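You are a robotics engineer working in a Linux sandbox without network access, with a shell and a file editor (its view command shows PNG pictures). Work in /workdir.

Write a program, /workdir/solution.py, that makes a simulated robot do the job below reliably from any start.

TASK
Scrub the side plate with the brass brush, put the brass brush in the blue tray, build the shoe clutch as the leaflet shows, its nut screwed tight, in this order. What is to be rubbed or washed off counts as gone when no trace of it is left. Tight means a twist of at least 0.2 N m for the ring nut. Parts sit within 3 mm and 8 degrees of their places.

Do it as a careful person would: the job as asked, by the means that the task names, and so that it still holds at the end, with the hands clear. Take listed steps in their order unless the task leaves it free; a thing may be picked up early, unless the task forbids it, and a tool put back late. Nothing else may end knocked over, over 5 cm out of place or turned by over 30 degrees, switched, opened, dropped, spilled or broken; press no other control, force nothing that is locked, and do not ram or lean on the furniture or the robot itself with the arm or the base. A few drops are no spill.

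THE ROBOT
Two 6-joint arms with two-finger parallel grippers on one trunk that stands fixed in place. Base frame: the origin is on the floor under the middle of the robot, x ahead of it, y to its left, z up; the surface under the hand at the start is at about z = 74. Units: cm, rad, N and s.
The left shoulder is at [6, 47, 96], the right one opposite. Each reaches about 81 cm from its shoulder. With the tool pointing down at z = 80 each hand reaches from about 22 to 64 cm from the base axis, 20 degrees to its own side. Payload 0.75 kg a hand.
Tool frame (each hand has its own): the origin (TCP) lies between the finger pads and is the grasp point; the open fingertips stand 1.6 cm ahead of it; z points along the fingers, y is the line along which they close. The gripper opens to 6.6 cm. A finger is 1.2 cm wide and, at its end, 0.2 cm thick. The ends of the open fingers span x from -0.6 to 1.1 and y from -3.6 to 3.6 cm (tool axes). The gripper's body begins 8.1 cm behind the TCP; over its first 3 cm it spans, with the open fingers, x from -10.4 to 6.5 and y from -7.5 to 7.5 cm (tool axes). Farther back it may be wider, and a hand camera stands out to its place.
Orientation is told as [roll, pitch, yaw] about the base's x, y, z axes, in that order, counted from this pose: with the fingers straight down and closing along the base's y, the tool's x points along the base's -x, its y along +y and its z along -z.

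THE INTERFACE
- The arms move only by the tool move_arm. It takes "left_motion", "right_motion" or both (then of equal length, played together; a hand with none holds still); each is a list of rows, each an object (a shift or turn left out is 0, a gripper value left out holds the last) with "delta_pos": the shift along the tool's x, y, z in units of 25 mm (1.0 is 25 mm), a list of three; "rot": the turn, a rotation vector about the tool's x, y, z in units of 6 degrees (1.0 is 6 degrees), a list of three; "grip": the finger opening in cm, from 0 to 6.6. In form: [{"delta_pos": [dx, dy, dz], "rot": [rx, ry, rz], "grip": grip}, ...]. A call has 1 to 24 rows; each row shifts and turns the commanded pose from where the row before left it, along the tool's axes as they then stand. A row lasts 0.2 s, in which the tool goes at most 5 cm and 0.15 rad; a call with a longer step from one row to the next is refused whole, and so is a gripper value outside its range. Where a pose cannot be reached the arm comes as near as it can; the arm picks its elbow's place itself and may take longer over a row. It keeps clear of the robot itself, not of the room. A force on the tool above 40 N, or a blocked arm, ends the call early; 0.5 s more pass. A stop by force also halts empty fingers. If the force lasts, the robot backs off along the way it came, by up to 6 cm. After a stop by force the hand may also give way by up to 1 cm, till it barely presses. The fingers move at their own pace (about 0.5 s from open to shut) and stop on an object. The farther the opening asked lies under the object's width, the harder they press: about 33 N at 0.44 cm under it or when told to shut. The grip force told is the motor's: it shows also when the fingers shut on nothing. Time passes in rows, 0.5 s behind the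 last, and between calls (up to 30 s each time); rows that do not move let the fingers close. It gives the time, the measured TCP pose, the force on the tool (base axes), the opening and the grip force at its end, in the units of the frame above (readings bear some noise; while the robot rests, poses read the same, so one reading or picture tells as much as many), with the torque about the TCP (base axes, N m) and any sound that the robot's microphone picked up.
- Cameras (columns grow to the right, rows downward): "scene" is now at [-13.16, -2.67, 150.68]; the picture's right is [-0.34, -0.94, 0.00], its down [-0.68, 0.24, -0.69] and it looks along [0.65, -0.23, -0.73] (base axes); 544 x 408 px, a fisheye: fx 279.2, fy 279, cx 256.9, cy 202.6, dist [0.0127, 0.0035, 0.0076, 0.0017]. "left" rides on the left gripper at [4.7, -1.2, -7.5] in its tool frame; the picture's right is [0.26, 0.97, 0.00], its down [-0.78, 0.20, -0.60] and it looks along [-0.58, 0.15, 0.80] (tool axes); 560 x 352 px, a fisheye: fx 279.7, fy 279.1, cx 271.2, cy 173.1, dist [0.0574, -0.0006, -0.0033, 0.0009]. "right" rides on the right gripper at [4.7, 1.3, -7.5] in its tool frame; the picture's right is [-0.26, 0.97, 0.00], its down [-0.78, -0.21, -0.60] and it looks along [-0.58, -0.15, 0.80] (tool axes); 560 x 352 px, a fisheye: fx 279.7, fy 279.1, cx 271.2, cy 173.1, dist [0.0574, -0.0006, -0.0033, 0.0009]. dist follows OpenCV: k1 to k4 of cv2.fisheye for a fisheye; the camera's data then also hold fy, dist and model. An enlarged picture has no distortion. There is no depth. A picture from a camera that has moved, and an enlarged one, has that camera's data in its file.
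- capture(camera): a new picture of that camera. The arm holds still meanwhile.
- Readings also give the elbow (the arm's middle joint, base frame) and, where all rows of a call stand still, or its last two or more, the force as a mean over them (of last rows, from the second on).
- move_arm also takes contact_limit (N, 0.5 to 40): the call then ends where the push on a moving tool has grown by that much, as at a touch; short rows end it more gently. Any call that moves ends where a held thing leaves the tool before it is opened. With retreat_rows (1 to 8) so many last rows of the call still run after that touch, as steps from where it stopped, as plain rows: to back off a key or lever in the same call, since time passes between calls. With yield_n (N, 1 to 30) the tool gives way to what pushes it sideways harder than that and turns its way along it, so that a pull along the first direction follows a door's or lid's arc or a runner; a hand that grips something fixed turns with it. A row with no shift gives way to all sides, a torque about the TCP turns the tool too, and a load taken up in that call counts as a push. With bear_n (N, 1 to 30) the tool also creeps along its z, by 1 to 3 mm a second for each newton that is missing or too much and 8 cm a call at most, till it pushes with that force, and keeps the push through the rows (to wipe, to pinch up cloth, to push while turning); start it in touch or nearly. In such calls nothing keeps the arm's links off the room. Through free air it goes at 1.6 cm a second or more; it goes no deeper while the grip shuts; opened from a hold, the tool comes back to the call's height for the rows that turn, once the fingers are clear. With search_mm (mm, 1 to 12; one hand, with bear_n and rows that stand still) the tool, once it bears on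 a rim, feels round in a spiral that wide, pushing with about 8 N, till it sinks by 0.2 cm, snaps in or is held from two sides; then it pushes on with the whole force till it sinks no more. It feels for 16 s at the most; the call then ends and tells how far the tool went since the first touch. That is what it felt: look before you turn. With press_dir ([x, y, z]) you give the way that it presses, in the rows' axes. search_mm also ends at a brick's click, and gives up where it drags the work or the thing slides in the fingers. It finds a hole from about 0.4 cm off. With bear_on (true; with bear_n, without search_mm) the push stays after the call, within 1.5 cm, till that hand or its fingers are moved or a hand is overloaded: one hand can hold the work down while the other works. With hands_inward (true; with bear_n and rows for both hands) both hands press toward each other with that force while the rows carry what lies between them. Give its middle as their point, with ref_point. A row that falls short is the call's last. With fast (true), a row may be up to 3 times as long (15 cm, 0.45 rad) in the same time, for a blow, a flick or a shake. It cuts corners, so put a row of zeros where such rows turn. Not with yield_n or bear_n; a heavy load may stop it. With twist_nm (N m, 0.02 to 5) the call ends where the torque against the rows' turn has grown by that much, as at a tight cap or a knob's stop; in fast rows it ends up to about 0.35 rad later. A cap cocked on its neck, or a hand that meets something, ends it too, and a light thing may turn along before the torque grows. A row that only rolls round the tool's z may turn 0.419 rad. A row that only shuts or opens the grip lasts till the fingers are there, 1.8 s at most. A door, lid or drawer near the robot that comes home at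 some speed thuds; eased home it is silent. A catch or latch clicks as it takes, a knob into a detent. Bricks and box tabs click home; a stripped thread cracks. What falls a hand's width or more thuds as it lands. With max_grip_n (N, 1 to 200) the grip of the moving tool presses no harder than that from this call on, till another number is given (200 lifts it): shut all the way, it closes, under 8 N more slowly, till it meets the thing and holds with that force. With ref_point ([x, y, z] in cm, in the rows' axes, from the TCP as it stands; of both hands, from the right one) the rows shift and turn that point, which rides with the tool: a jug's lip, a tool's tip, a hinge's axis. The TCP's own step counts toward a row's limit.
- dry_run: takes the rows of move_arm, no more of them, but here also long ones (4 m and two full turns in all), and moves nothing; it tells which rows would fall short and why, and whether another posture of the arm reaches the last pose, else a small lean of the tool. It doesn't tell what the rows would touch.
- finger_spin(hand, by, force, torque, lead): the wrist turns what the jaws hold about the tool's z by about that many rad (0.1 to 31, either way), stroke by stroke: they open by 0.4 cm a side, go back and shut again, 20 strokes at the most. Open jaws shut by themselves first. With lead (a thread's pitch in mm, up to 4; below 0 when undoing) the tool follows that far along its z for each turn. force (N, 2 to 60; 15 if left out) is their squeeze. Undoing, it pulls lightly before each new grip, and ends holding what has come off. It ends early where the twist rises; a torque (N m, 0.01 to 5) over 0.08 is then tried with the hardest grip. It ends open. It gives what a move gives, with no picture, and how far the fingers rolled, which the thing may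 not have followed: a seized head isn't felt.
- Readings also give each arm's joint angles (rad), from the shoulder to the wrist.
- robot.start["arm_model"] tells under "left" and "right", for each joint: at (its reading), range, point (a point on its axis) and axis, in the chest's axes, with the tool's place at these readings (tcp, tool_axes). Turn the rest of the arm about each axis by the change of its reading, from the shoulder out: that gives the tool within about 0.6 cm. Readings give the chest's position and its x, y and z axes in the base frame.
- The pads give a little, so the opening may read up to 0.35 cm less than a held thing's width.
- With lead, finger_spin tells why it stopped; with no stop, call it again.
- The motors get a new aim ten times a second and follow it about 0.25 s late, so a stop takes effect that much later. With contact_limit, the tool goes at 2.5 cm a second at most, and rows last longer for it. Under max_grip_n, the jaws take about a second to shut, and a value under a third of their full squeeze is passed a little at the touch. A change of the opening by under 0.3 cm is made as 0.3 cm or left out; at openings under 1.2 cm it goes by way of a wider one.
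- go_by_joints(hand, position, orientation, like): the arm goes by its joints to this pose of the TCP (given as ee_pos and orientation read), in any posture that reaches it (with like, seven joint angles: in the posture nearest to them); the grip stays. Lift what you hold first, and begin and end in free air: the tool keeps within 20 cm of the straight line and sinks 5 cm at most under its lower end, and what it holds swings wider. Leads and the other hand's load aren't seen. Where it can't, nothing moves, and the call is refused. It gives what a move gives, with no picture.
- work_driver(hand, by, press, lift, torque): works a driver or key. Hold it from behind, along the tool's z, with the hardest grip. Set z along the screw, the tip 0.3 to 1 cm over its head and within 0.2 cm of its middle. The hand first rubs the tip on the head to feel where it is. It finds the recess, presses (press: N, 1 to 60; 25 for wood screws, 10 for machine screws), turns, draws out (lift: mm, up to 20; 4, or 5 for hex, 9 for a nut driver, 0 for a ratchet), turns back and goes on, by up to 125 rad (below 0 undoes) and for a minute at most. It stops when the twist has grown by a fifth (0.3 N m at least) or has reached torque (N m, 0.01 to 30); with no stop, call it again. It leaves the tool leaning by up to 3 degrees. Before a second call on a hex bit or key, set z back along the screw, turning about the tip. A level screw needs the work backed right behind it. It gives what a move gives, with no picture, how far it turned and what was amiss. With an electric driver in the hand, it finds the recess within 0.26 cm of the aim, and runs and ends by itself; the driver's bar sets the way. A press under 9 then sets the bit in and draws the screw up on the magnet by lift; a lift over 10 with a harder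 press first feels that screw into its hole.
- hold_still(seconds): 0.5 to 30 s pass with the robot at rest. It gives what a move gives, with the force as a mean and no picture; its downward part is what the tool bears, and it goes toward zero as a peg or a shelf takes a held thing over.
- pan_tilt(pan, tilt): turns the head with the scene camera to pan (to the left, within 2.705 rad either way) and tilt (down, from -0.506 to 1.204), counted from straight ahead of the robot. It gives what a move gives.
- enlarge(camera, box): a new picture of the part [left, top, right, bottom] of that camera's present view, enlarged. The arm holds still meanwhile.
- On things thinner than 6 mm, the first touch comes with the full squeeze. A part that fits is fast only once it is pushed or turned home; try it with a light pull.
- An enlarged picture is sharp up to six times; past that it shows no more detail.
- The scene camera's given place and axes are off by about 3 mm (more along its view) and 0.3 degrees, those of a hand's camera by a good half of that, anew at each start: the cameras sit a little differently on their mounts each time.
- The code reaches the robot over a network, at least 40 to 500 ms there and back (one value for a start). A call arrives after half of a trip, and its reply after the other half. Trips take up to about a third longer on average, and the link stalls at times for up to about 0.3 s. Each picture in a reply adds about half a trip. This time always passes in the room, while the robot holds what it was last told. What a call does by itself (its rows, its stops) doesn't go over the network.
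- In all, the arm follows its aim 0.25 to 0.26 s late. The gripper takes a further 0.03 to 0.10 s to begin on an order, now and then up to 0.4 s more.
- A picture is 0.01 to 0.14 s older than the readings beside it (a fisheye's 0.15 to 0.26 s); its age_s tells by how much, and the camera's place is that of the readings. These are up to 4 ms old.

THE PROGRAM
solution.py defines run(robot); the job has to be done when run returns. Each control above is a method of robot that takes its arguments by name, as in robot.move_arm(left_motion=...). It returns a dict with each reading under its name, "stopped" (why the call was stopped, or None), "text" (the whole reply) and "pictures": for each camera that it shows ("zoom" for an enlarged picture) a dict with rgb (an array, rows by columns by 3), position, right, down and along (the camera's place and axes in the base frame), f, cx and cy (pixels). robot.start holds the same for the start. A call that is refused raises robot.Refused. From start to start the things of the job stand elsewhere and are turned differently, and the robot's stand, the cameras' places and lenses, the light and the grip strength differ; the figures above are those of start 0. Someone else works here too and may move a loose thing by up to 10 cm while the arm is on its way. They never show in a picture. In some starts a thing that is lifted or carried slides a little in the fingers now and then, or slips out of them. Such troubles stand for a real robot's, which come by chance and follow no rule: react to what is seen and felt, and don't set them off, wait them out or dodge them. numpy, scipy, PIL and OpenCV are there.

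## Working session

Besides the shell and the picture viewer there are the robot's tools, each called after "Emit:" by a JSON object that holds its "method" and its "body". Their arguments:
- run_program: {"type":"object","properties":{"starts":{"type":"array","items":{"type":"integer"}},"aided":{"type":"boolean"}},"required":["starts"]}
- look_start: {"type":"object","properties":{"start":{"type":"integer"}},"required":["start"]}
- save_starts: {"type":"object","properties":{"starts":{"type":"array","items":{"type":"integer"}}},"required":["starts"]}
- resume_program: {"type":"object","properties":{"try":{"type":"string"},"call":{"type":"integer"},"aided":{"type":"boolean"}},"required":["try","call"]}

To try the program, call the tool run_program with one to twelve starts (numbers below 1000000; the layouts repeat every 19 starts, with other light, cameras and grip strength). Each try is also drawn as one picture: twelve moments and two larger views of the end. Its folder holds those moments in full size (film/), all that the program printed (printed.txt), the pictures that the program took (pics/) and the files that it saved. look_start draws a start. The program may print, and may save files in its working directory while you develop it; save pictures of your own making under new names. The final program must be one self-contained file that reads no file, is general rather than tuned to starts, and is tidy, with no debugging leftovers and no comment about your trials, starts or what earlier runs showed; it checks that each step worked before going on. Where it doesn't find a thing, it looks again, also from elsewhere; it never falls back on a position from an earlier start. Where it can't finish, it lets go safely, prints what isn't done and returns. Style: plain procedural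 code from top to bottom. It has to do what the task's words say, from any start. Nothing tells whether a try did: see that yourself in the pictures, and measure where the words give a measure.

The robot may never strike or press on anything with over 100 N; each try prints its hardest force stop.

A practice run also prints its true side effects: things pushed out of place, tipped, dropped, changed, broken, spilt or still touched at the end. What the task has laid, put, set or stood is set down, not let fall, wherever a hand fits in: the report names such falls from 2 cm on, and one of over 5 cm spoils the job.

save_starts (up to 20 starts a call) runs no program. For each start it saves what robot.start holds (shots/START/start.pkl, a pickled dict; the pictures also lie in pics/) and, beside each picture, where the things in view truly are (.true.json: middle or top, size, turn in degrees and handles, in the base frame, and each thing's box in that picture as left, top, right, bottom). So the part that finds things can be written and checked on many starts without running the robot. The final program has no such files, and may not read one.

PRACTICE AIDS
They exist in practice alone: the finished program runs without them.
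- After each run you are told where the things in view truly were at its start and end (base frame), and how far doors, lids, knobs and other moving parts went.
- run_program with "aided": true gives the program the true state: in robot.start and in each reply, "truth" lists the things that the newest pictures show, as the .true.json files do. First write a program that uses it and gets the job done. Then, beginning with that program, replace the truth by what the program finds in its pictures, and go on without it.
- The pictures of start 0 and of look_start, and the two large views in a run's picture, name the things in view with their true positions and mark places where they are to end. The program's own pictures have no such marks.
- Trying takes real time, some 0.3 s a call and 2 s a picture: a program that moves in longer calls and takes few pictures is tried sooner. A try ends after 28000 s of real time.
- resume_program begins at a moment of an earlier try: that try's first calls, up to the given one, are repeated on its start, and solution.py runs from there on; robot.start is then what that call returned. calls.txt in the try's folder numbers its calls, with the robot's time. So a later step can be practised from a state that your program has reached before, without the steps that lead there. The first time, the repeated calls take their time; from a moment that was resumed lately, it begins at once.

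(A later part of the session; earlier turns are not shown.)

```bash
cd /workdir && cat src/c_vision.py src/d_arm.py
```

```text
# ---------------------------------------------------------------- fitting shapes to pictures

def camera_pose(picture):
    axes = np.c_[picture["right"], picture["down"], picture["along"]]
    return frame(picture["position"], Rotation.from_matrix(axes).as_matrix())


def seen_from(picture, pose):
    """The same picture with its camera put at another pose."""
    return dict(picture, position=pose[:3, 3], right=pose[:3, 0], down=pose[:3, 1], along=pose[:3, 2])


def project(picture, points):
    d = np.asarray(points, float) - picture["position"]
    x, y, z = d @ picture["right"], d @ picture["down"], d @ picture["along"]
    if picture.get("model") == "fisheye":
        r = np.maximum(np.hypot(x, y), 1e-9)
        t = np.arctan2(r, z)
        scale = t * np.polyval(np.r_[picture["dist"][::-1], 1], t * t) / r
    else:
        scale = 1 / np.maximum(z, 0.5)
    return np.stack([picture["cx"] + picture["f"] * x * scale,
                     picture["cy"] + picture.get("fy", picture["f"]) * y * scale], -1)


def on_plane(picture, pixels, z):
    """The points at height z that pixels of an enlarged picture show."""
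    across = (np.asarray(pixels) - [picture["cx"], picture["cy"]]) / picture["f"]
    rays = across @ np.array([picture["right"], picture["down"]]) + picture["along"]
    return picture["position"] + rays * (z - picture["position"][2]) / rays[..., 2:]


def sample(image, pixels):
    pixels = pixels.astype(np.float32)
    return cv2.remap(image, pixels[..., 0], pixels[..., 1], cv2.INTER_LINEAR, borderMode=cv2.BORDER_REPLICATE)


def smooth(picture, sigma=1.0):
    key = ("smooth", sigma)
    if key not in picture:
        picture[key] = cv2.GaussianBlur(16 * np.sqrt(picture["rgb"].astype(np.float32) + 4), (0, 0), sigma)
    return picture[key]


def edge_maps(picture, blur):
    """For eight directions, how clearly an edge runs near each pixel (0 to 1)."""
    key = ("edges", blur)
    if key not in picture:
        image = smooth(picture, 1.2)
        gx, gy = cv2.Sobel(image, -1, 1, 0) / 8, cv2.Sobel(image, -1, 0, 1) / 8
        xx, xy, yy = (gx * gx).sum(2), (gx * gy).sum(2), (gy * gy).sum(2)
        maps = []
        for a in np.arange(8, dtype=np.float32) * np.float32(np.pi / 8):
            c, s = np.cos(a), np.sin(a)
            across = np.maximum(c * c * xx + 2 * c * s * xy + s * s * yy, 0)
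            g = np.maximum(np.sqrt(across) - 1.5 * np.sqrt(np.maximum(xx + yy - across, 0)) - 0.4, 0)
            maps.append(cv2.GaussianBlur(g / (g + 2.5), (0, 0), blur))
        picture[key] = np.array(maps)
    return picture[key]


RAY_STEPS = np.r_[0.06, 0.11, 0.18, np.arange(0.28, 2, 0.15), np.arange(2.1, 11, 0.3)]


def in_sight(picture, points, things):
    """Which points the camera sees, past the things (shape, pose) and the picture's own mask."""
    pixels = project(picture, points)
    height, width = picture["rgb"].shape[:2]
    seen = (pixels > 3).all(1) & (pixels < [width - 4, height - 4]).all(1)
    if "mask" in picture:
        seen[seen] = picture["mask"][pixels[seen, 1].astype(int), pixels[seen, 0].astype(int)] == 0
    for thing, pose in things:
        own, eye = apply(inverse(pose), points[seen]), apply(inverse(pose), picture["position"])
        rays = (eye - own) / norm(eye - own, axis=1)[:, None]
        path = (own[:, None] + RAY_STEPS[:, None] * rays[:, None]).astype(np.float32)
        seen[seen] = clearance(thing, path).min(1) > -0.015
    return seen


def visible_edges(picture, thing, pose, others=()):
    eye = apply(inverse(pose), picture["position"])
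    edges = [thing["edges"]]
    for x, y, _, radius, _, _, bottom, top in thing["rods"]:
        facing = np.degrees(np.arctan2(eye[1] - y, eye[0] - x))
        spread = np.degrees(np.arccos(min(1, radius / np.hypot(eye[0] - x, eye[1] - y))))
        for foot in (polar(radius, facing + side * spread) + [x, y, 0] for side in (-1, 1)):
            edges.append(line(foot + bottom * UP, foot + top * UP))
    edges = np.vstack(edges)
    return edges[in_sight(picture, apply(pose, edges[:, :3]), [(thing, pose), *others])]


def edge_pixels(picture, edges, pose):
    """Where edge points fall in the picture, and the directions across them."""
    pixels = project(picture, apply(pose, edges[:, :3]))
    along = project(picture, apply(pose, edges[:, :3] + 0.01 * edges[:, 3:])) - pixels
    return pixels, along[:, ::-1] * [-1, 1] / np.maximum(norm(along, axis=1), 1e-9)[:, None]


def best_shift(picture, thing, pose, edges, reach, stride):
    """Slide a pose across the view by up to reach pixels to where its edges match best."""
    maps = edge_maps(picture, max(1.0, 0.8 * stride))
    pixels, across = edge_pixels(picture, edges, pose)
    bins = np.round(np.arctan2(across[:, 1], across[:, 0]) * 8 / np.pi).astype(int) % 8
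    steps = np.arange(-(reach // stride), reach // stride + 1).astype(int) * stride
    u = np.clip(np.round(pixels[:, :1]).astype(int) + steps, 0, maps.shape[2] - 1)
    v = np.clip(np.round(pixels[:, 1:]).astype(int) + steps, 0, maps.shape[1] - 1)
    votes = maps[bins[:, None, None], v[:, :, None], u[:, None, :]].mean(0)
    row, column = np.unravel_index(votes.argmax(), votes.shape)
    depth = (apply(pose, thing["middle"]) - picture["position"]) @ picture["along"]
    shift = (steps[column] * picture["right"] + steps[row] * picture["down"]) * depth / picture["f"]
    return votes.max(), shifted(pose, shift)


def nearest_edges(picture, pixels, across, reach):
    """For each point, how far across its edge the picture's edge lies, and how clear that is."""
    offsets = np.arange(-reach - 1, reach + 1.01, 0.5)
    path = pixels[:, None] + offsets[:, None] * across[:, None]
    along = across[:, None, ::-1] * [-1, 1]
    profile = sum(sample(smooth(picture), path + k * along) for k in (-2, 0, 2)) / 3
    slope = norm(profile[:, 2:] - profile[:, :-2], axis=2)
    before, here, after, offsets = slope[:, :-2], slope[:, 1:-1], slope[:, 2:], offsets[2:-2]
    merit = here / (here + 5) * ((here >= after) & (here > before)) * np.exp(-(offsets / reach) ** 2)
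    at = (np.arange(len(pixels)), merit.argmax(1))
    bend = np.minimum(before[at] - 2 * here[at] + after[at], -1e-6)
    offset = offsets[at[1]] + 0.25 * np.clip((before[at] - after[at]) / bend, -1, 1)
    return offset, here[at] ** 2 / (here[at] ** 2 + 9) * (merit[at] > 0)


def refine(picture, thing, pose, others=(), reaches=(8, 6, 4, 3, 2, 2), slack=(1.0, 0.1), edges=None):
    """Pull a pose onto the picture's edges; slack is how far (cm, rad) it is expected to be off.

    Gives the pose and the share of the visible edge points that lie on an edge of the picture."""
    prior, stiffness = pose, np.repeat(1 / np.array(slack, float), 6 // len(slack)) ** 2
    for step, reach in enumerate(reaches):
        if edges is None or step == len(reaches) // 2:
            edges = visible_edges(picture, thing, pose, others)
        if len(edges) < 20:
            return prior, 0.0
        pixels, across = edge_pixels(picture, edges, pose)
        offset, clear = nearest_edges(picture, pixels, across, reach)
        points, middle = apply(pose, edges[:, :3]), apply(pose, thing["middle"])
        pull = np.stack([((project(picture, points + 0.001 * axis) - pixels) * across).sum(1) / 0.001
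                         for axis in np.eye(3)], 1)
        jacobian = np.c_[pull, np.cross(points - middle, pull)]
        drift = np.r_[middle - apply(prior, thing["middle"]), turn_vector(pose @ inverse(prior))]
        change = np.zeros(6)
        for width in reach * np.array([0.7, 0.4, 0.3, 0.25, 0.25]):
            weight = 0.3 * clear / (1 + ((offset - jacobian @ change) / width) ** 2) ** 2
            change = np.linalg.solve(jacobian.T @ (weight[:, None] * jacobian) + np.diag(stiffness),
                                     jacobian.T @ (weight * offset) - stiffness * drift)
        pose = shifted(turned_about(pose, middle, change[3:]), change[:3])
    return pose, float(np.mean(clear * np.exp(-((offset - jacobian @ change) / 1.2) ** 2)))


def fit(picture, thing, guesses, reach, others=(), slack=(1.0, 0.1), keep=3):
    """The best fit of a shape near any of the guessed poses, up to reach cm across the view."""
    scale = picture["f"] / norm(apply(guesses[0], thing["middle"]) - picture["position"])
    stride = int(np.clip(reach * scale / 12, 2, 5))
    rough = []
    for guess in guesses:
        edges = visible_edges(picture, dict(thing, edges=thing["edges"][::2]), guess, others)
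        if len(edges) >= 20:
            rough.append(best_shift(picture, thing, guess, edges, reach * scale, stride))
    rough.sort(key=lambda found: -found[0])
    fine = [refine(picture, thing, pose, others, (3 * stride, 2 * stride, 6, 4, 3, 2, 2), slack)
            for _, pose in rough[:keep]]
    return max(fine, key=lambda found: found[1], default=(guesses[0], 0.0))


# ---------------------------------------------------------------- the arms
# An arm has three poses: the one sent, the one read, and the true one. Friction keeps each joint's
# reading within a band around what was sent; the hand camera tells how the true pose lies from it.

SHOULDERS = {"left": np.array([6.0, 47.0, 96.0]), "right": np.array([6.0, -47.0, 96.0])}
UPPER_ARM, FOREARM, WRIST_TO_TCP = 30.594, 30.0, 20.0
JOINT_LOW = np.array([-2.5, -1.0, 0.25, -2.3, 0.25, -3.02])
JOINT_HIGH = np.array([2.5, 1.41, 2.7, 2.3, 2.17, 3.02])
FRICTION_BAND = np.array([9, 37, 27, 13, 18, 14]) / 1000
OPEN = 6.6
arms = {}
world = {}  # name -> (shape, pose) of everything on the bench or in a hand
built = {}  # name -> (shape, pose in the holder's frame) of the parts that are fitted


def joints_for(hand, poses):
    """The six joint angles for a pose or a stack of poses; the elbow is straight beyond reach."""
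    wrist = poses[..., :3, 3] - WRIST_TO_TCP * poses[..., :3, 2] - SHOULDERS[hand]
    x, y, z = np.moveaxis(wrist, -1, 0)
    waist = np.arctan2(y, x)
    elbow = np.arccos(np.clip((x * x + y * y + z * z - UPPER_ARM ** 2 - FOREARM ** 2) / (2 * UPPER_ARM * FOREARM), -1, 1))
    shoulder = np.arctan2(np.hypot(x, y), z) - np.arctan2(FOREARM * np.sin(elbow), UPPER_ARM + FOREARM * np.cos(elbow))
    slope = shoulder + elbow
    along = np.stack([np.sin(slope) * np.cos(waist), np.sin(slope) * np.sin(waist), np.cos(slope)], -1)
    side = np.stack([-np.sin(waist), np.cos(waist), 0 * waist], -1)
    m = np.stack([np.cross(side, along), side, along], -2) @ poses[..., :3, :3]
    return np.stack([waist, shoulder, elbow, np.arctan2(m[..., 1, 2], m[..., 0, 2]),
                     np.arccos(np.clip(m[..., 2, 2], -1, 1)), np.arctan2(m[..., 2, 1], -m[..., 2, 0])], -1)


def pose_for(hand, joints):
    waist, shoulder, elbow, roll, pitch, spin = joints
    upper = rot_z(waist) @ rot_y(shoulder)
    lower = upper @ rot_y(elbow)
    axes = lower @ rot_z(roll) @ rot_y(pitch) @ rot_z(spin)
    return frame(SHOULDERS[hand] + UPPER_ARM * upper[:, 2] + FOREARM * lower[:, 2] + WRIST_TO_TCP * axes[:, 2], axes)


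def as_read(hand, poses):
    """What the arm reads when its tool truly is at these poses."""
    read = np.array(poses)
    read[..., :3, :3] = arms[hand]["twist"].T @ read[..., :3, :3]
    read[..., :3, 3] -= arms[hand]["offset"]
    return read


def as_true(hand, read):
    return frame(read[:3, 3] + arms[hand]["offset"], arms[hand]["twist"] @ read[:3, :3])


def tool_pose(hand):
    return as_true(hand, arms[hand]["read"])


def carry_along(hand):
    name = arms[hand]["holds"]
    if name:
        world[name] = (world[name][0], tool_pose(hand) @ arms[hand]["in_hand"])


def correct_hand(hand, true_pose):
    read = arms[hand]["read"]
    twist = Rotation.from_matrix(true_pose[:3, :3] @ read[:3, :3].T).as_matrix()
    arms[hand].update(offset=true_pose[:3, 3] - read[:3, 3], twist=twist)
    carry_along(hand)


def joint_room(hand, poses):
    """How far (rad) the tightest joint is from its limit at these true poses; below zero beyond it."""
    joints = joints_for(hand, as_read(hand, poses))
    return (np.minimum(joints - JOINT_LOW, JOINT_HIGH - joints) * [1, 2.5, 1, 1, 1, 1]).min(-1)


def take_readings(reply):
    for hand, arm in arms.items():
        axes = Rotation.from_euler("xyz", reply[hand + "_orientation"]).as_matrix() @ TOOL_DOWN
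        arm.update(read=frame(reply[hand + "_ee_pos"], axes), width=reply[hand + "_grip_width"])
        carry_along(hand)
    return reply


def wake_arms(robot):
    for hand in HANDS:
        arms[hand] = dict(twist=np.eye(3), offset=np.zeros(3), holds=None, calibration=0.5,
                          band=FRICTION_BAND, way=np.ones(6), lag=-FRICTION_BAND / 3)
    take_readings(robot.start)
    for hand, arm in arms.items():
        picture = robot.start["pictures"].get(hand) or robot.capture(camera=hand)["pictures"][hand]
        arm.update(sent=arm["read"], lens=picture, mount=inverse(arm["read"]) @ camera_pose(picture))
        calibrate_camera(hand, picture)


def calibrate_camera(hand, picture):
    """Place a hand's camera on its mount by the fingers that it shows."""
    arm = arms[hand]
    pose, quality = refine(picture, finger_shape(arm["width"]), arm["read"], (), (8, 6, 5, 4, 3, 2, 2), (0.3, 0.0003))
    if quality > arm["calibration"]:
        arm.update(mount=inverse(pose) @ camera_pose(picture), calibration=quality)


def between(start, end, share):
    step = turn_vector(inverse(start) @ end)
    return frame(start[:3, 3] + share * (end[:3, 3] - start[:3, 3]), start[:3, :3] @ turn(share * step))


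def rows_between(start, end, stride=4.5, swing=0.14):
    step = inverse(start) @ end
    return int(max(1, np.ceil(norm(step[:3, 3]) / stride), np.ceil(norm(turn_vector(step)) / swing)))


def send(robot, hand, waypoints, **options):
    """Play waypoints (pose, opening or None) as rows. Gives whether all of them were played."""
    arm, rows = arms[hand], []
    last = arm["sent"]
    for pose, opening in waypoints:
        count, start = rows_between(last, pose, 4.9, 0.148), last
        for k in range(1, count + 1):
            here = between(start, pose, k / count)
            step, last = inverse(last) @ here, here
            row = dict(delta_pos=(step[:3, 3] / 2.5).tolist(), rot=(turn_vector(step) / rad(6)).tolist())
            rows.append((row if opening is None else dict(row, grip=float(np.clip(opening, 0, OPEN))), here))
    for part in np.array_split(np.arange(len(rows)), -(-len(rows) // 24)):
        reply = take_readings(robot.move_arm(**{hand + "_motion": [rows[k][0] for k in part]}, **options))
        if reply["stopped"] or "out of reach" in reply["text"]:
            arm["sent"] = arm["read"]
            return False
        arm["sent"] = rows[part[-1]][1]
    return True


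def follow(robot, hand, path, opening=None, **options):
    """Lead the tool through true poses, sending each joint ahead by its friction. Gives whether it got there."""
    arm, waypoints = arms[hand], []
    last = joints_for(hand, arm["read"])
    lag = last - joints_for(hand, arm["sent"])
    for joints in joints_for(hand, as_read(hand, np.array(path))):
        moves = np.abs(joints - last) > 0.0004
        way = np.where(moves, np.sign(joints - last), arm["way"])
        arm.update(lag=arm["lag"] - (way != arm["way"]) * way * arm["band"], way=way)
        new_lag = np.where(moves, arm["lag"], lag)
        if not waypoints and np.abs(new_lag - lag).max() > 0.008:
            waypoints.append((pose_for(hand, last - new_lag), opening))
        lag, last = new_lag, np.where(moves, joints, last)
        waypoints.append((pose_for(hand, last - lag), opening))
    return send(robot, hand, waypoints, **options)


def move(robot, hand, path, opening=None):
    """Follow a path through free air, and learn the friction from where the joints come to rest."""
    arm = arms[hand]
    way, lag, start = arm["way"], arm["lag"], joints_for(hand, arm["read"])
    if not follow(robot, hand, path, opening):
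        raise Failed(f"the {hand} arm was stopped on its way, or lost its load")
    end = joints_for(hand, arm["read"])
    arm["lag"] = end - joints_for(hand, arm["sent"])
    turned_back = (way != arm["way"]) & (np.abs(end - start) > 0.001) & (np.abs(end - start).max() < 0.15)
    seen = np.clip(np.abs(arm["lag"] - lag), 0.5 * FRICTION_BAND, 1.5 * FRICTION_BAND)
    arm["band"] = np.where(turned_back, 0.6 * arm["band"] + 0.4 * seen, arm["band"])


def set_grip(robot, hand, opening):
    send(robot, hand, [(arms[hand]["sent"], opening)])


def straight(start, end, stride=1.5):
    """Poses along a straight line, slowing toward its end."""
    count = rows_between(start, end, stride, 0.08)
    return [between(start, end, 1 - (1 - k / count) ** 1.3) for k in range(1, count + 1)]


def by_joints(hand, start, end):
    """Poses along the even turning of all joints, easing out at the end."""
    first, last = joints_for(hand, as_read(hand, np.array([start, end])))
    shares = np.linspace(0, 1, 40)
    poses = [pose_for(hand, first + share * (last - first)) for share in shares]
    steps = [inverse(a) @ b for a, b in zip(poses, poses[1:])]
    rows = np.r_[0, np.cumsum([max(norm(s[:3, 3]) / 4.2, norm(turn_vector(s)) / 0.135, 1e-4) for s in steps])]
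    marks = np.linspace(0, rows[-1], int(rows[-1]) + 2)
    marks = np.r_[marks[1:-1], 0.25 * marks[-2] + 0.75 * marks[-1], marks[-1]]
    return [as_true(hand, pose_for(hand, first + share * (last - first))) for share in np.interp(marks, rows, shares)]


def zoom(robot, camera, lens, point, radius):
    """An enlarged picture of what lies within radius of a point; lens is the camera's whole view."""
    height, width = lens["rgb"].shape[:2]
    half = np.clip(radius * lens["f"] / norm(point - lens["position"]), 45, height / 2)
    u, v = np.clip(project(lens, point), half, [width - half, height - half])
    box = [int(u - half), int(v - half), int(u + half), int(v + half)]
    return seen_from(robot.enlarge(camera=camera, box=box)["pictures"]["zoom"], camera_pose(lens))


def tool_axes(heading, pitch, flipped=False):
    """Fingers down, then swung out along heading by pitch; the camera faces back unless flipped."""
    return rot_z(heading) @ rot_y(-pitch) @ TOOL_DOWN @ rot_z(np.pi * flipped)


def bearing(hand, point):
    return np.arctan2(point[1] - SHOULDERS[hand][1], point[0] - SHOULDERS[hand][0])


def park_pose(hand):
    point = np.array([28.0, 44.0 if hand == "left" else -44.0, 98.0])
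    return frame(point, tool_axes(bearing(hand, point), 0))
```

```bash
cd /workdir && cat src/e_survey.py src/f_plan.py
```

```text
# ---------------------------------------------------------------- the head camera's survey of the bench

head = {}
SHOES = ("shoe 1", "shoe 2", "shoe 3")
LOOSE = ("brush", *SHOES, "plate", "drum", "nut")
UPRIGHT, OVERTURNED = np.eye(3), rot_x(np.pi)
WAYS_TO_LIE = {
    "shoe": [UPRIGHT, OVERTURNED, rot_x(np.pi / 2) @ rot_z(rad(52)), rot_x(-np.pi / 2) @ rot_z(rad(52))],
    "nut": [UPRIGHT, rot_x(np.pi / 2)],
    "drum": [UPRIGHT, OVERTURNED],
    "plate": [UPRIGHT],
    "brush": [UPRIGHT, rot_x(np.pi / 2), rot_x(-np.pi / 2), OVERTURNED],
}


def pose_of(name):
    return world[name][1]


def middle_of(name):
    return apply(pose_of(name), world[name][0]["middle"])


def things_near(point, radius, but=()):
    return [(thing, pose) for name, (thing, pose) in world.items()
            if name not in but and norm(apply(pose, thing["middle"]) - point) < radius + thing["radius"]]


def gap_to(things, points):
    gaps = [clearance(thing, apply(inverse(pose), points)) for thing, pose in things]
    return np.min(gaps, 0) if gaps else np.full(points.shape[:-1], np.inf)


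def posed_at(thing, point, axes):
    return frame(point - axes @ thing["middle"], axes)


def brought_to_rest(thing, pose, direction, supports):
    """Slide a pose along a direction, from well before it, till it touches one of the supports."""
    slides = np.arange(-5, 5, 0.05)
    gaps = gap_to(supports, apply(pose, thing["skin"]) + slides[:, None, None] * direction).min(1)
    return shifted(pose, slides[np.argmax(gaps < 0.02)] * direction) if gaps[0] > 0.02 > gaps.min() else pose


def tints(picture):
    """How much redder and how much bluer than green each pixel is."""
    logs = np.log(cv2.GaussianBlur(picture["rgb"].astype(np.float32), (0, 0), 0.7) + 6)
    return logs[..., 0] - logs[..., 1], logs[..., 2] - logs[..., 1]


def patches(picture, mask, z, least):
    """The patches of a mask that cover at least so many cm2 at height z, largest first: (area, points)."""
    count, labels = cv2.connectedComponents(cv2.morphologyEx(mask.astype(np.uint8), cv2.MORPH_OPEN, np.ones((3, 3))))
    found = []
    for label in range(1, count):
        pixels = np.argwhere(labels == label)[:, ::-1]
        corners = on_plane(picture, pixels.mean(0) + [[0, 0], [1, 0], [0, 1]], z)
        area = len(pixels) * norm(np.cross(corners[1] - corners[0], corners[2] - corners[0]))
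        if area >= least:
            found.append((area, on_plane(picture, pixels, z)))
    return sorted(found, key=lambda patch: -patch[0])


def outline_of(points):
    """The middle of the least rectangle around points, and the direction of its long side."""
    (x, y), (length, width), degrees = cv2.minAreaRect(points[:, :2].astype(np.float32))
    return np.array([x, y, points[0, 2]]), rad(degrees + 90 * (width > length))


def colour_masks(picture):
    red, blue = tints(picture)
    wood = (np.abs(red - 0.18) < 0.12) & (np.abs(blue + 0.28) < 0.11)
    if wood.sum() > 1000:
        red, blue = red - np.median(red[wood]) + 0.18, blue - np.median(blue[wood]) - 0.28
    return dict(wood=wood, green=(red < -0.08) & (blue < 0), red=(red > 0.5) & (blue > -0.25), blue=(red < -0.35) & (blue > 0.45),
                orange=(red > 0.45) & (blue < -0.25), grey=(red > -0.07) & (red < 0.12) & (np.abs(blue - 0.07) < 0.115),
                rusty=(red > -0.07) & (red < 0.25) & (np.abs(blue + 0.02) < 0.15))


def head_zoom(robot, point, radius):
    """An enlarged picture from the head camera; one of this survey serves again if it shows the place."""
    for picture in head["zooms"]:
        pixel, margin = project(picture, point), radius * picture["f"] / norm(point - picture["position"])
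        if (pixel > margin).all() and (pixel < np.array(picture["rgb"].shape[1::-1]) - margin).all():
            return picture
    head["zooms"].append(zoom(robot, "scene", head["lens"], point, radius))
    return head["zooms"][-1]


def fit_standing(picture, thing, point, yaws, z, others=()):
    guesses = [frame([point[0], point[1], z], rot_z(yaw)) for yaw in yaws]
    pose, quality = fit(picture, thing, guesses, 2.5, others, (1, 1, 1, 0.01, 0.01, 0.15))
    middle = on_plane(picture, project(picture, apply(pose, thing["middle"])), z + thing["middle"][2])
    return posed_at(thing, middle, rot_z(yaw_of(pose))), quality


def lying_poses(thing, point):
    """Groups of poses in which a loose thing may lie at a point, the likeliest first."""
    tips = [turn(polar(rad(24), azimuth)) for azimuth in range(0, 360, 60)]
    ways = WAYS_TO_LIE[thing["name"]]
    for some_ways, some_tips in itertools.product((ways[:1], ways[1:]), ([UPRIGHT], tips)):
        yield [posed_at(thing, point, tip @ rot_z(rad(yaw)) @ way) for way in some_ways for tip in some_tips
               for yaw in range(0, 360, 360 if thing["period"] == 0 and abs(way[2, 2]) > 0.5 else 15)]


def brush_poses(picture, points):
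    """Poses that put the ends of the brush on the ends of its patch."""
    centre, yaw = outline_of(points)
    reach = (points - centre) @ polar(1, np.degrees(yaw))
    ends = project(picture, [points[reach < reach.min() + 0.6].mean(0), points[reach > reach.max() - 0.6].mean(0)])
    poses = []
    for rise, (tail, tip) in itertools.product(np.arange(-3.2, 3.3, 0.8), (ends, ends[::-1])):
        tail, tip = on_plane(picture, tail, centre[2] - rise), on_plane(picture, tip, centre[2] + rise)
        axes = rot_z(np.arctan2(*(tip - tail)[1::-1])) @ rot_y(-np.arcsin(unit(tip - tail)[2]))
        poses += [(abs(norm(tip - tail) - 16.6) + 0.1 * abs(rise), frame((tail + tip) / 2 - 1.7 * (axes @ way)[:, 2], axes @ way))
                  for way in WAYS_TO_LIE["brush"]]
    return [[pose for _, pose in sorted(poses, key=lambda found: found[0])[:40]]]


def fit_lying(picture, thing, groups, reach, keep):
    """Fit a loose thing from groups of guesses till one fits well, and let it rest on what is under it."""
    best, near = (None, 0.0), []
    for guesses in groups:
        if guesses and best[1] < 0.72:
            near = things_near(apply(guesses[0], thing["middle"]), thing["radius"] + 3, but=["surroundings", "board"])
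            best = max(best, fit(picture, thing, guesses, reach, near, (1.0, 0.3), keep), key=lambda found: found[1])
    if best[0] is None:
        return best
    sight = unit(apply(best[0], thing["middle"]) - picture["position"])
    pose = brought_to_rest(thing, best[0], sight, near + [world["board"]])
    return refine(picture, thing, pose, near, (4, 3, 2, 2), (0.15, 0.3))


def paint_out(mask, picture, thing, pose):
    hull = cv2.convexHull(np.round(project(picture, apply(pose, thing["skin"]))).astype(np.int32))
    painted = cv2.fillConvexPoly(np.zeros(mask.shape, np.uint8), hull, 1)
    return mask & (cv2.dilate(painted, np.ones((5, 5))) == 0)


def assembly_shape():
    """The holder with the parts that are built onto it, as one shape."""
    edges, rings, rods = [HOLDER["edges"]], HOLDER["rings"][:2], list(HOLDER["rods"])
    for part, seat in built.values():
        angle, z = np.degrees(yaw_of(seat)), seat[2, 3]
        edges.append(np.c_[apply(seat, part["edges"][:, :3]), part["edges"][:, 3:] @ seat[:3, :3].T])
        (rods if part["rods"] else rings).extend(tuple(np.add(ring, (0, 0, 0, 0, angle, angle, z, z))) for ring in part["rings"])
    return shape("holder", edges, HOLDER["middle"], HOLDER["radius"], rings, HOLDER["boxes"], rods)


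def find_fixtures(robot, overview, masks):
    """Find the board, the holder and the tray. Gives the mask of the bench in the overview."""
    if "board" not in world:
        grid = np.dstack(np.meshgrid(np.arange(10, 90, 0.5), np.arange(-50, 60, 0.5), [BOARD_Z], indexing="ij"))
        wood = sample(masks["wood"] - np.float32(2) * masks["green"], project(overview, grid))
        cover = cv2.boxFilter(wood, -1, (104, 64), borderType=cv2.BORDER_CONSTANT)
        point = grid[cover > cover.max() - 0.003].mean(0)
        pose, quality = fit_standing(overview, BOARD, point, [0], BOARD_Z)
        if quality < 0.4:
            raise Failed("the board is not clear to see")
        world.update(board=(BOARD, pose), surroundings=(SURROUNDINGS, pose))
    pixels = np.dstack(np.meshgrid(*map(np.arange, overview["rgb"].shape[1::-1])))
    x, y, _ = np.moveaxis(apply(inverse(pose_of("board")), on_plane(overview, pixels, BOARD_Z + 1)), -1, 0)
    bench = (x > -25) & (x < 19.5) & (y > -48) & (y < 40) & ((y < 27.5) | (x < -4))
    for name, thing, colour in (("holder", assembly_shape(), "red"), ("tray", TRAY, "blue")):
        found = patches(overview, masks[colour] & bench, BOARD_Z + 1.3, 12)
        if not found:
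            raise Failed(f"the {name} is not in sight")
        point, yaw = outline_of(np.vstack([points for _, points in found if norm(points.mean(0) - found[0][1].mean(0)) < 14]))
        yaws = [yaw] if thing is TRAY else yaw + np.pi / 2 * np.arange(4)
        if name in world:
            yaws = [min(yaws, key=lambda a: abs(wrap(a - yaw_of(pose_of(name)))))]
        picture = head_zoom(robot, point + 2 * UP, 11)
        pose, quality = fit_standing(picture, thing, point, yaws, BOARD_Z)
        if quality < 0.3:
            raise Failed(f"the {name} is not clear to see")
        world[name] = (thing, pose)
    return bench


def find_by_patches(robot, overview, mask, names, thing, area):
    """Look for things of one shape, each covering about that area, in the patches of a mask."""
    for thing_there, pose in things_near(O, np.inf, but=["board", "surroundings"]):
        mask = paint_out(mask, overview, thing_there, pose)
    names = [name for name in names if name not in world and name not in built]
    found = patches(overview, mask, BOARD_Z + thing["middle"][2] - 0.2, 0.3 * area)
    back = pose_of("board")[0, 3] + 17.5
    seeds, fits = [], []
    for size, points in sorted(found, key=lambda patch: abs(np.log(patch[0] / area)))[:6]:
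        count, criteria = int(np.clip(round(size / area), 1, 5)), (cv2.TERM_CRITERIA_MAX_ITER, 10, 0)
        seeds += list(cv2.kmeans(points.astype(np.float32), count, None, criteria, 2, cv2.KMEANS_PP_CENTERS)[2])
    for seed in sorted(np.array(seeds, float), key=lambda seed: seed[0] > back):
        if sum(quality > 0.72 for _, quality in fits) < len(names):
            picture = head_zoom(robot, seed, thing["radius"] + 2)
            pose, quality = fit_lying(picture, thing, lying_poses(thing, seed), 2.0, 5)
            if quality > 0.55:
                same = [k for k, (other, _) in enumerate(fits) if norm(apply(pose - other, thing["middle"])) < 1.5]
                best = max([(pose, quality)] + [fits.pop(k) for k in same[::-1]], key=lambda found: found[1])
                fits.append(best)
    for name, (pose, _) in zip(names, sorted(fits, key=lambda found: -found[1])):
        world[name] = (thing, pose)


def survey(robot):
    """See where everything is that is not held or built in. The arms must be parked."""
    for name in LOOSE:
        if name not in [arm["holds"] for arm in arms.values()]:
            world.pop(name, None)
    head["zooms"] = []
    overview = zoom(robot, "scene", head["lens"], np.array([44.0, 0.0, BOARD_Z]), 42)
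    masks = colour_masks(overview)
    bench = find_fixtures(robot, overview, masks)
    if "plate" not in world and "plate" not in built:
        stand = apply(pose_of("board"), PLATE_STAND)
        pose, quality = fit_standing(head_zoom(robot, stand, 7), PLATE, stand, rad(np.arange(0, 120, 15)), stand[2])
        if quality > 0.45:
            world["plate"] = (PLATE, pose)
    orange = patches(overview, masks["orange"] & bench, BOARD_Z + 1.6, 2)
    if "brush" not in world and orange:
        points = np.vstack([points for _, points in orange if norm(points.mean(0) - orange[0][1].mean(0)) < 14])
        picture = head_zoom(robot, outline_of(points)[0], 11)
        pose, quality = fit_lying(picture, BRUSH, brush_poses(overview, points), 0.6, 16)
        if quality > 0.4:
            world["brush"] = (BRUSH, pose)
    find_by_patches(robot, overview, masks["grey"] & bench, ["drum"], DRUM, 105)
    find_by_patches(robot, overview, masks["grey"] & bench, SHOES, SHOE, 16)
    find_by_patches(robot, overview, masks["grey"] & bench, ["nut"], NUT, 7)
    find_by_patches(robot, overview, masks["rusty"] & bench, ["plate"], PLATE, 60)


# ---------------------------------------------------------------- choosing grasps and ways

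TIP = np.array([0.28, 0.0, 1.66])  # the middle between the fingertips, in the tool's frame
STAND_OFF = 4.5


def finger_points(opening):
    """Points on the two fingers, in the tool's frame."""
    points = []
    for back in (0, 0.5, 1.1, 1.8, 2.5, 3.1, 3.7, 4.3, 4.9, 5.7, 6.6):
        xs = np.linspace(-0.205 - 0.36 * back, 0.757 + 0.21 * back, 3 + int(0.7 * back))
        points += [(x, opening / 2 + min(0.29 + 0.42 * back, 2.8), TIP[2] - back) for x in xs]
        points += [(x, opening / 2 + 0.02 + 0.096 * back, TIP[2] - back) for x in xs[[0, -1]]]
    return np.array([points, np.array(points) * [1, -1, 1]])


def body_points():
    """Points on the gripper's body, its camera and its camera bracket."""
    boxes = [((-3, 3, 4), (-7.5, 7.5, 8), (-11, -8.1, 2)), ((-10.4, -4.8, 4), (-2.6, 2.6, 3), (-13, -8.1, 2)),
             ((4.3, 6.5, 2), (-2.6, 2.6, 3), (-11, -8.1, 2)), ((3.6, 5.6, 2), (-2.4, 2.4, 3), (-6.9, -6.9, 1)),
             ((-3.2, 2.6, 3), (-6.3, 6.3, 6), (-6.3, -6.3, 1)), ((-3.5, 3.5, 2), (-4, 4, 2), (-20, -14, 3))]
    return np.vstack([list(itertools.product(*(np.linspace(*span) for span in box))) for box in boxes])


BODY = body_points()


def placed(poses, points):
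    """The same points in each of a stack of poses."""
    return np.einsum("nij,kj->nki", poses[:, :3, :3], points) + poses[:, None, :3, 3]


def hand_gaps(tools, opening, things):
    """For each tool pose, the least gap between the things and the fingers, and the body."""
    fingers = gap_to(things, placed(tools, finger_points(opening).reshape(-1, 3))).min(1)
    return fingers, gap_to(things, placed(tools, BODY)).min(1)


PAD = np.vstack([line(a, b, 0.05)[:, :3] for a, b in itertools.pairwise([(-1.5, 0, -2), (-0.205, 0, 1.66), (0.757, 0, 1.66), (1.51, 0, -2)])])


def pinches(point, closing, width, pitches, cost=0.0):
    """Grasps (the tool's pose in the thing's frame, width, cost) with the pads on either side of a point."""
    for pitch, flip in itertools.product(rad(pitches), (1, -1)):
        z = turn(pitch * closing) @ -UP
        axes = np.c_[np.cross(flip * closing, z), flip * closing, z]
        tip = point + 0.6 * np.sin(pitch) * np.cross(UP, closing)
        yield frame(tip - axes @ TIP, axes), width, cost + 0.25 * np.sin(pitch) ** 2 + 0.1 * (axes[2, 0] > 0.1)


def wall_pinches(angle, inner, outer, top, depth, lean, cost=0.0):
    """Grasps across a curved wall, so deep below its top, with the hand leaning outward to clear the shaft.

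    The inner pad bears on the wall with both its edges, so the wall centres itself on that chord."""
    outward, ahead = polar(1, angle), polar(1, angle + 90)
    for pose, _, total in pinches(O, outward, 0, SWINGS, cost):
        pad = apply(pose, PAD)
        rise = top - depth - pad[:, 2].min()
        span = pad[pad[:, 2] + rise < top] @ ahead
        chord = np.sqrt(inner ** 2 - np.ptp(span) ** 2 / 4)
        pose = shifted(pose, (chord + outer) / 2 * outward - (span.min() + span.max()) / 2 * ahead + rise * UP)
        yield turned_about(pose, polar(chord, angle, top), rad(lean) * ahead), round(outer - chord, 1), total


def grasp_table(*groups):
    poses, widths, costs = zip(*itertools.chain(*groups))
    return dict(pose=np.array(poses), width=np.array(widths), cost=np.array(costs))


def some(grasps, which):
    return {key: values[which] for key, values in grasps.items()}


def both_ways(*pitches):
    return sorted({sign * pitch for pitch in pitches for sign in (1, -1)})


SWINGS = both_ways(0, 12, 24, 33, 40, 47, 54)
ALL_ROUND = SWINGS + both_ways(60, 120, 130, 140, 150, 165, 180)
GRASPS = {
    "shoe": grasp_table(*(wall_pinches(a, 2.443, 4.895, SHOE_HEIGHT, 0.75, 5, abs(a - 38) / 150) for a in range(20, 66, 9))),
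    "plate": grasp_table(*(wall_pinches(a, 1.87, 4.8, 0.2, 0.45, 9) for a in range(0, 360, 6))),
    "drum": grasp_table(*(pinches(3.45 * UP, polar(1, a), 4.0, SWINGS) for a in range(0, 180, 10))),
    "nut": grasp_table(*(pinches(0.62 * UP, polar(1, a), 2.81, ALL_ROUND) for a in range(0, 180, 10))),
    "brush": grasp_table(*(pinches([x, 0, 2.0], polar(1, 90), 1.6, SWINGS, abs(x + 2) / 30) for x in (-5.5, -2))),
}


def opening_for(width):
    return min(OPEN, width + 1.5)


def backed_off(tools, distance):
    return tools @ frame(-distance * UP)


def raised_by(poses, height):
    return frame(height * UP) @ poses


def reach_ease(hand, tools, rise):
    """1 where the arm has room to spare at these poses, above and behind them; below 0 where it has none."""
    rooms = [joint_room(hand, poses) for poses in (tools, raised_by(tools, rise), backed_off(tools, STAND_OFF))]
    return np.where(tools[..., 2, 2] < -0.45, np.minimum(np.min(rooms, 0) / 0.25, 1), -9)


def grasp_ease(hand, name, poses, grasps, rise=2.0, play=None):
    """As reach_ease, for grasps of a thing at these poses, counting also the room around the hand."""
    tools = poses @ grasps["pose"]
    ease = reach_ease(hand, tools, rise)
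    for width in np.unique(grasps["width"]):
        which = np.flatnonzero((ease > -0.3) & (grasps["width"] == width))
        if len(which):
            things = things_near(tools[which, :3, 3].mean(0), 20 + np.ptp(tools[which, :3, 3], axis=0).max(), but=[name])
            opening = opening_for(width) if play is None else width + play
            fingers, body = hand_gaps(tools[which], opening, things)
            behind = hand_gaps(backed_off(tools[which], 2.0), opening, things)[0]
            ease[which] = np.min([ease[which], (np.minimum(fingers, behind) - 0.03) / 0.22, (body - 0.3) / 1.2], 0)
    return ease


def goal_options(name, goals, grasps, rise, hands):
    """For each hand, the ease of each grasp at the goal that suits it best, and that goal's number."""
    options = {}
    for hand in hands:
        eases = np.array([reach_ease(hand, goal @ grasps["pose"], rise) for goal in goals])
        for k in range(len(goals)):
            worthwhile = (eases[k] > -0.3) & (eases[k] >= np.sort(eases, 0)[-min(3, len(goals))])
            eases[k, ~worthwhile] = -9
            eases[k, worthwhile] = grasp_ease(hand, name, goals[k], some(grasps, worthwhile), rise, 0.15)
        options[hand] = (eases.max(0), eases.argmax(0))
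    return options


def free_spots(name):
    """Upright poses of a thing on the board, well clear of the other things and of the board's edges."""
    thing = world[name][0]
    lying = rot_y(rad(-5.5)) if thing is BRUSH else UPRIGHT
    lift = thing["middle"][2] - (apply(frame(axes=lying), thing["skin"] - thing["middle"])[:, 2].min() + thing["middle"][2])
    spots = np.array([pose_of("board") @ posed_at(thing, np.array([x, y, lift]), rot_z(rad(yaw)) @ lying)
                      for x in np.arange(-13, 13, 2.5) for y in np.arange(-22, 23, 2.5) for yaw in range(0, 360, 15)])
    spots = spots[::6] if thing["period"] == 0 else spots
    points = placed(spots, thing["skin"][::1 + len(thing["skin"]) // 40])
    inside = (np.abs(apply(inverse(pose_of("board")), points)[..., :2]) < [15, 25]).all((1, 2))
    points[..., 2] = BOARD_Z + 1.2
    others = things_near(O, np.inf, but=[name, "board"]) + [(dict(BOARD, boxes=BOARD["boxes"][2:]), pose_of("board"))]
    return spots[inside][gap_to(others, points[inside]).min(1) > 1.8]


def plan_move(name, goals, final_grasps, rise, hands=HANDS):
    """The next move that brings a thing to one of the goals, by way of a free spot if need be.

    Gives (merit, hand, grasp, pose to bring it to, whether that is a goal)."""
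    thing, pose = world[name]
    finals = goal_options(name, goals, final_grasps, rise, hands)
    plans = []
    for hand, (ease, goal) in finals.items():
        usable = np.flatnonzero(ease > -0.3)
        grasps = some(final_grasps, usable)
        both = np.minimum(ease[usable], grasp_ease(hand, name, pose, grasps))
        merits = np.where(both > 0, both + 0.45, 3 * both) - grasps["cost"]
        plans += [(merits[k], hand, some(grasps, k), goals[goal[usable[k]]], True) for k in np.argsort(-merits)[:1]]
    if not plans or max(plan[0] for plan in plans) < 0.95:
        plans += plans_by_spot(name, finals, final_grasps)
    plan = max(plans, key=lambda plan: plan[0], default=(-9,))
    if plan[0] < -0.6:
        raise Failed(f"no hand can take the {name} where it is to go")
    return plan


def plans_by_spot(name, finals, final_grasps):
    spots, grasps = free_spots(name), GRASPS[world[name][0]["name"]]

    def best_at_spots(options):
        merits = np.array([np.minimum(ease, reach_ease(hand, spots @ table["pose"][k], 2.0)) - table["cost"][k]
                           for hand, table, k, ease in options])
        return merits.max(0), merits.argmax(0)

    def best_few(hand, table, ease):
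        return [(hand, table, k, ease[k]) for k in np.argsort(table["cost"] - ease)[:24] if ease[k] > -0.2]

    firsts = [o for hand in HANDS for o in best_few(hand, grasps, grasp_ease(hand, name, pose_of(name), grasps))]
    seconds = [o for hand, (ease, _) in finals.items() for o in best_few(hand, final_grasps, ease)]
    if not (firsts and seconds and len(spots)):
        return []
    (first_merit, first), (second_merit, second) = best_at_spots(firsts), best_at_spots(seconds)
    way = 0.002 * norm(spots[:, :3, 3] - pose_of(name)[:3, 3], axis=1)
    plans = []
    for s in np.argsort(way - np.minimum(first_merit, second_merit) - 0.2 * (first_merit + second_merit))[:60]:
        merits = [min(ease, grasp_ease(hand, name, spots[s], some(table, [k]))[0]) - table["cost"][k]
                  for hand, table, k, ease in (firsts[first[s]], seconds[second[s]])]
        hand, table, k, _ = firsts[first[s]]
        plans.append((0.8 * min(merits) + 0.2 * max(merits) - way[s], hand, some(table, k), spots[s], False))
    return plans


def raised(hand, pose, z):
    """The pose lifted to height z, and drawn toward the shoulder as far as the arm needs."""
    if z <= pose[2, 3]:
        return pose
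    pose = raised_by(pose, z - pose[2, 3])
    for _ in range(20):
        if joints_for(hand, as_read(hand, pose))[2] < 0.35:
            pose = shifted(pose, polar(-0.5, np.degrees(bearing(hand, pose[:3, 3]))))
    return pose


def hand_points(hand, opening=None):
    """Points on the hand and on its load, in the tool's frame."""
    arm = arms[hand]
    load = [apply(arm["in_hand"], world[arm["holds"]][0]["skin"])] if arm["holds"] else []
    return np.vstack([BODY, *finger_points(opening or arm["width"]), *load])


def travel(robot, hand, goal, opening=None):
    """Go to a true pose by the lowest way that keeps the hand and its load clear of everything."""
    start, points = tool_pose(hand), hand_points(hand, opening)
    things, best = things_near(O, np.inf, but=[arms[hand]["holds"]]), (-np.inf, None)
    for z in (0, 83, 87, 91, 95, 100):
        corners = [start, raised(hand, start, z), raised(hand, goal, z), goal]
        path = [pose for a, b in zip(corners, corners[1:]) if a is not b for pose in by_joints(hand, a, b)]
        poses = np.array([start] + [between(a, b, share) for a, b in zip([start] + path, path) for share in (0.33, 0.67, 1)])
        gaps = gap_to(things, placed(poses, points)).min(1)
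        wanted = np.minimum(*(gaps[end] + 0.25 * norm(poses[:, :3, 3] - poses[end, :3, 3], axis=1) for end in (0, -1)))
        best = max(best, ((gaps - np.minimum(wanted, 2.5)).min() - 0.005 * z, path), key=lambda way: way[0])
        if best[0] + 0.005 * z > -0.3:
            break
    move(robot, hand, best[1], opening)


def park(robot, hand):
    if norm(tool_pose(hand)[:3, 3] - park_pose(hand)[:3, 3]) > 4:
        travel(robot, hand, park_pose(hand))
```

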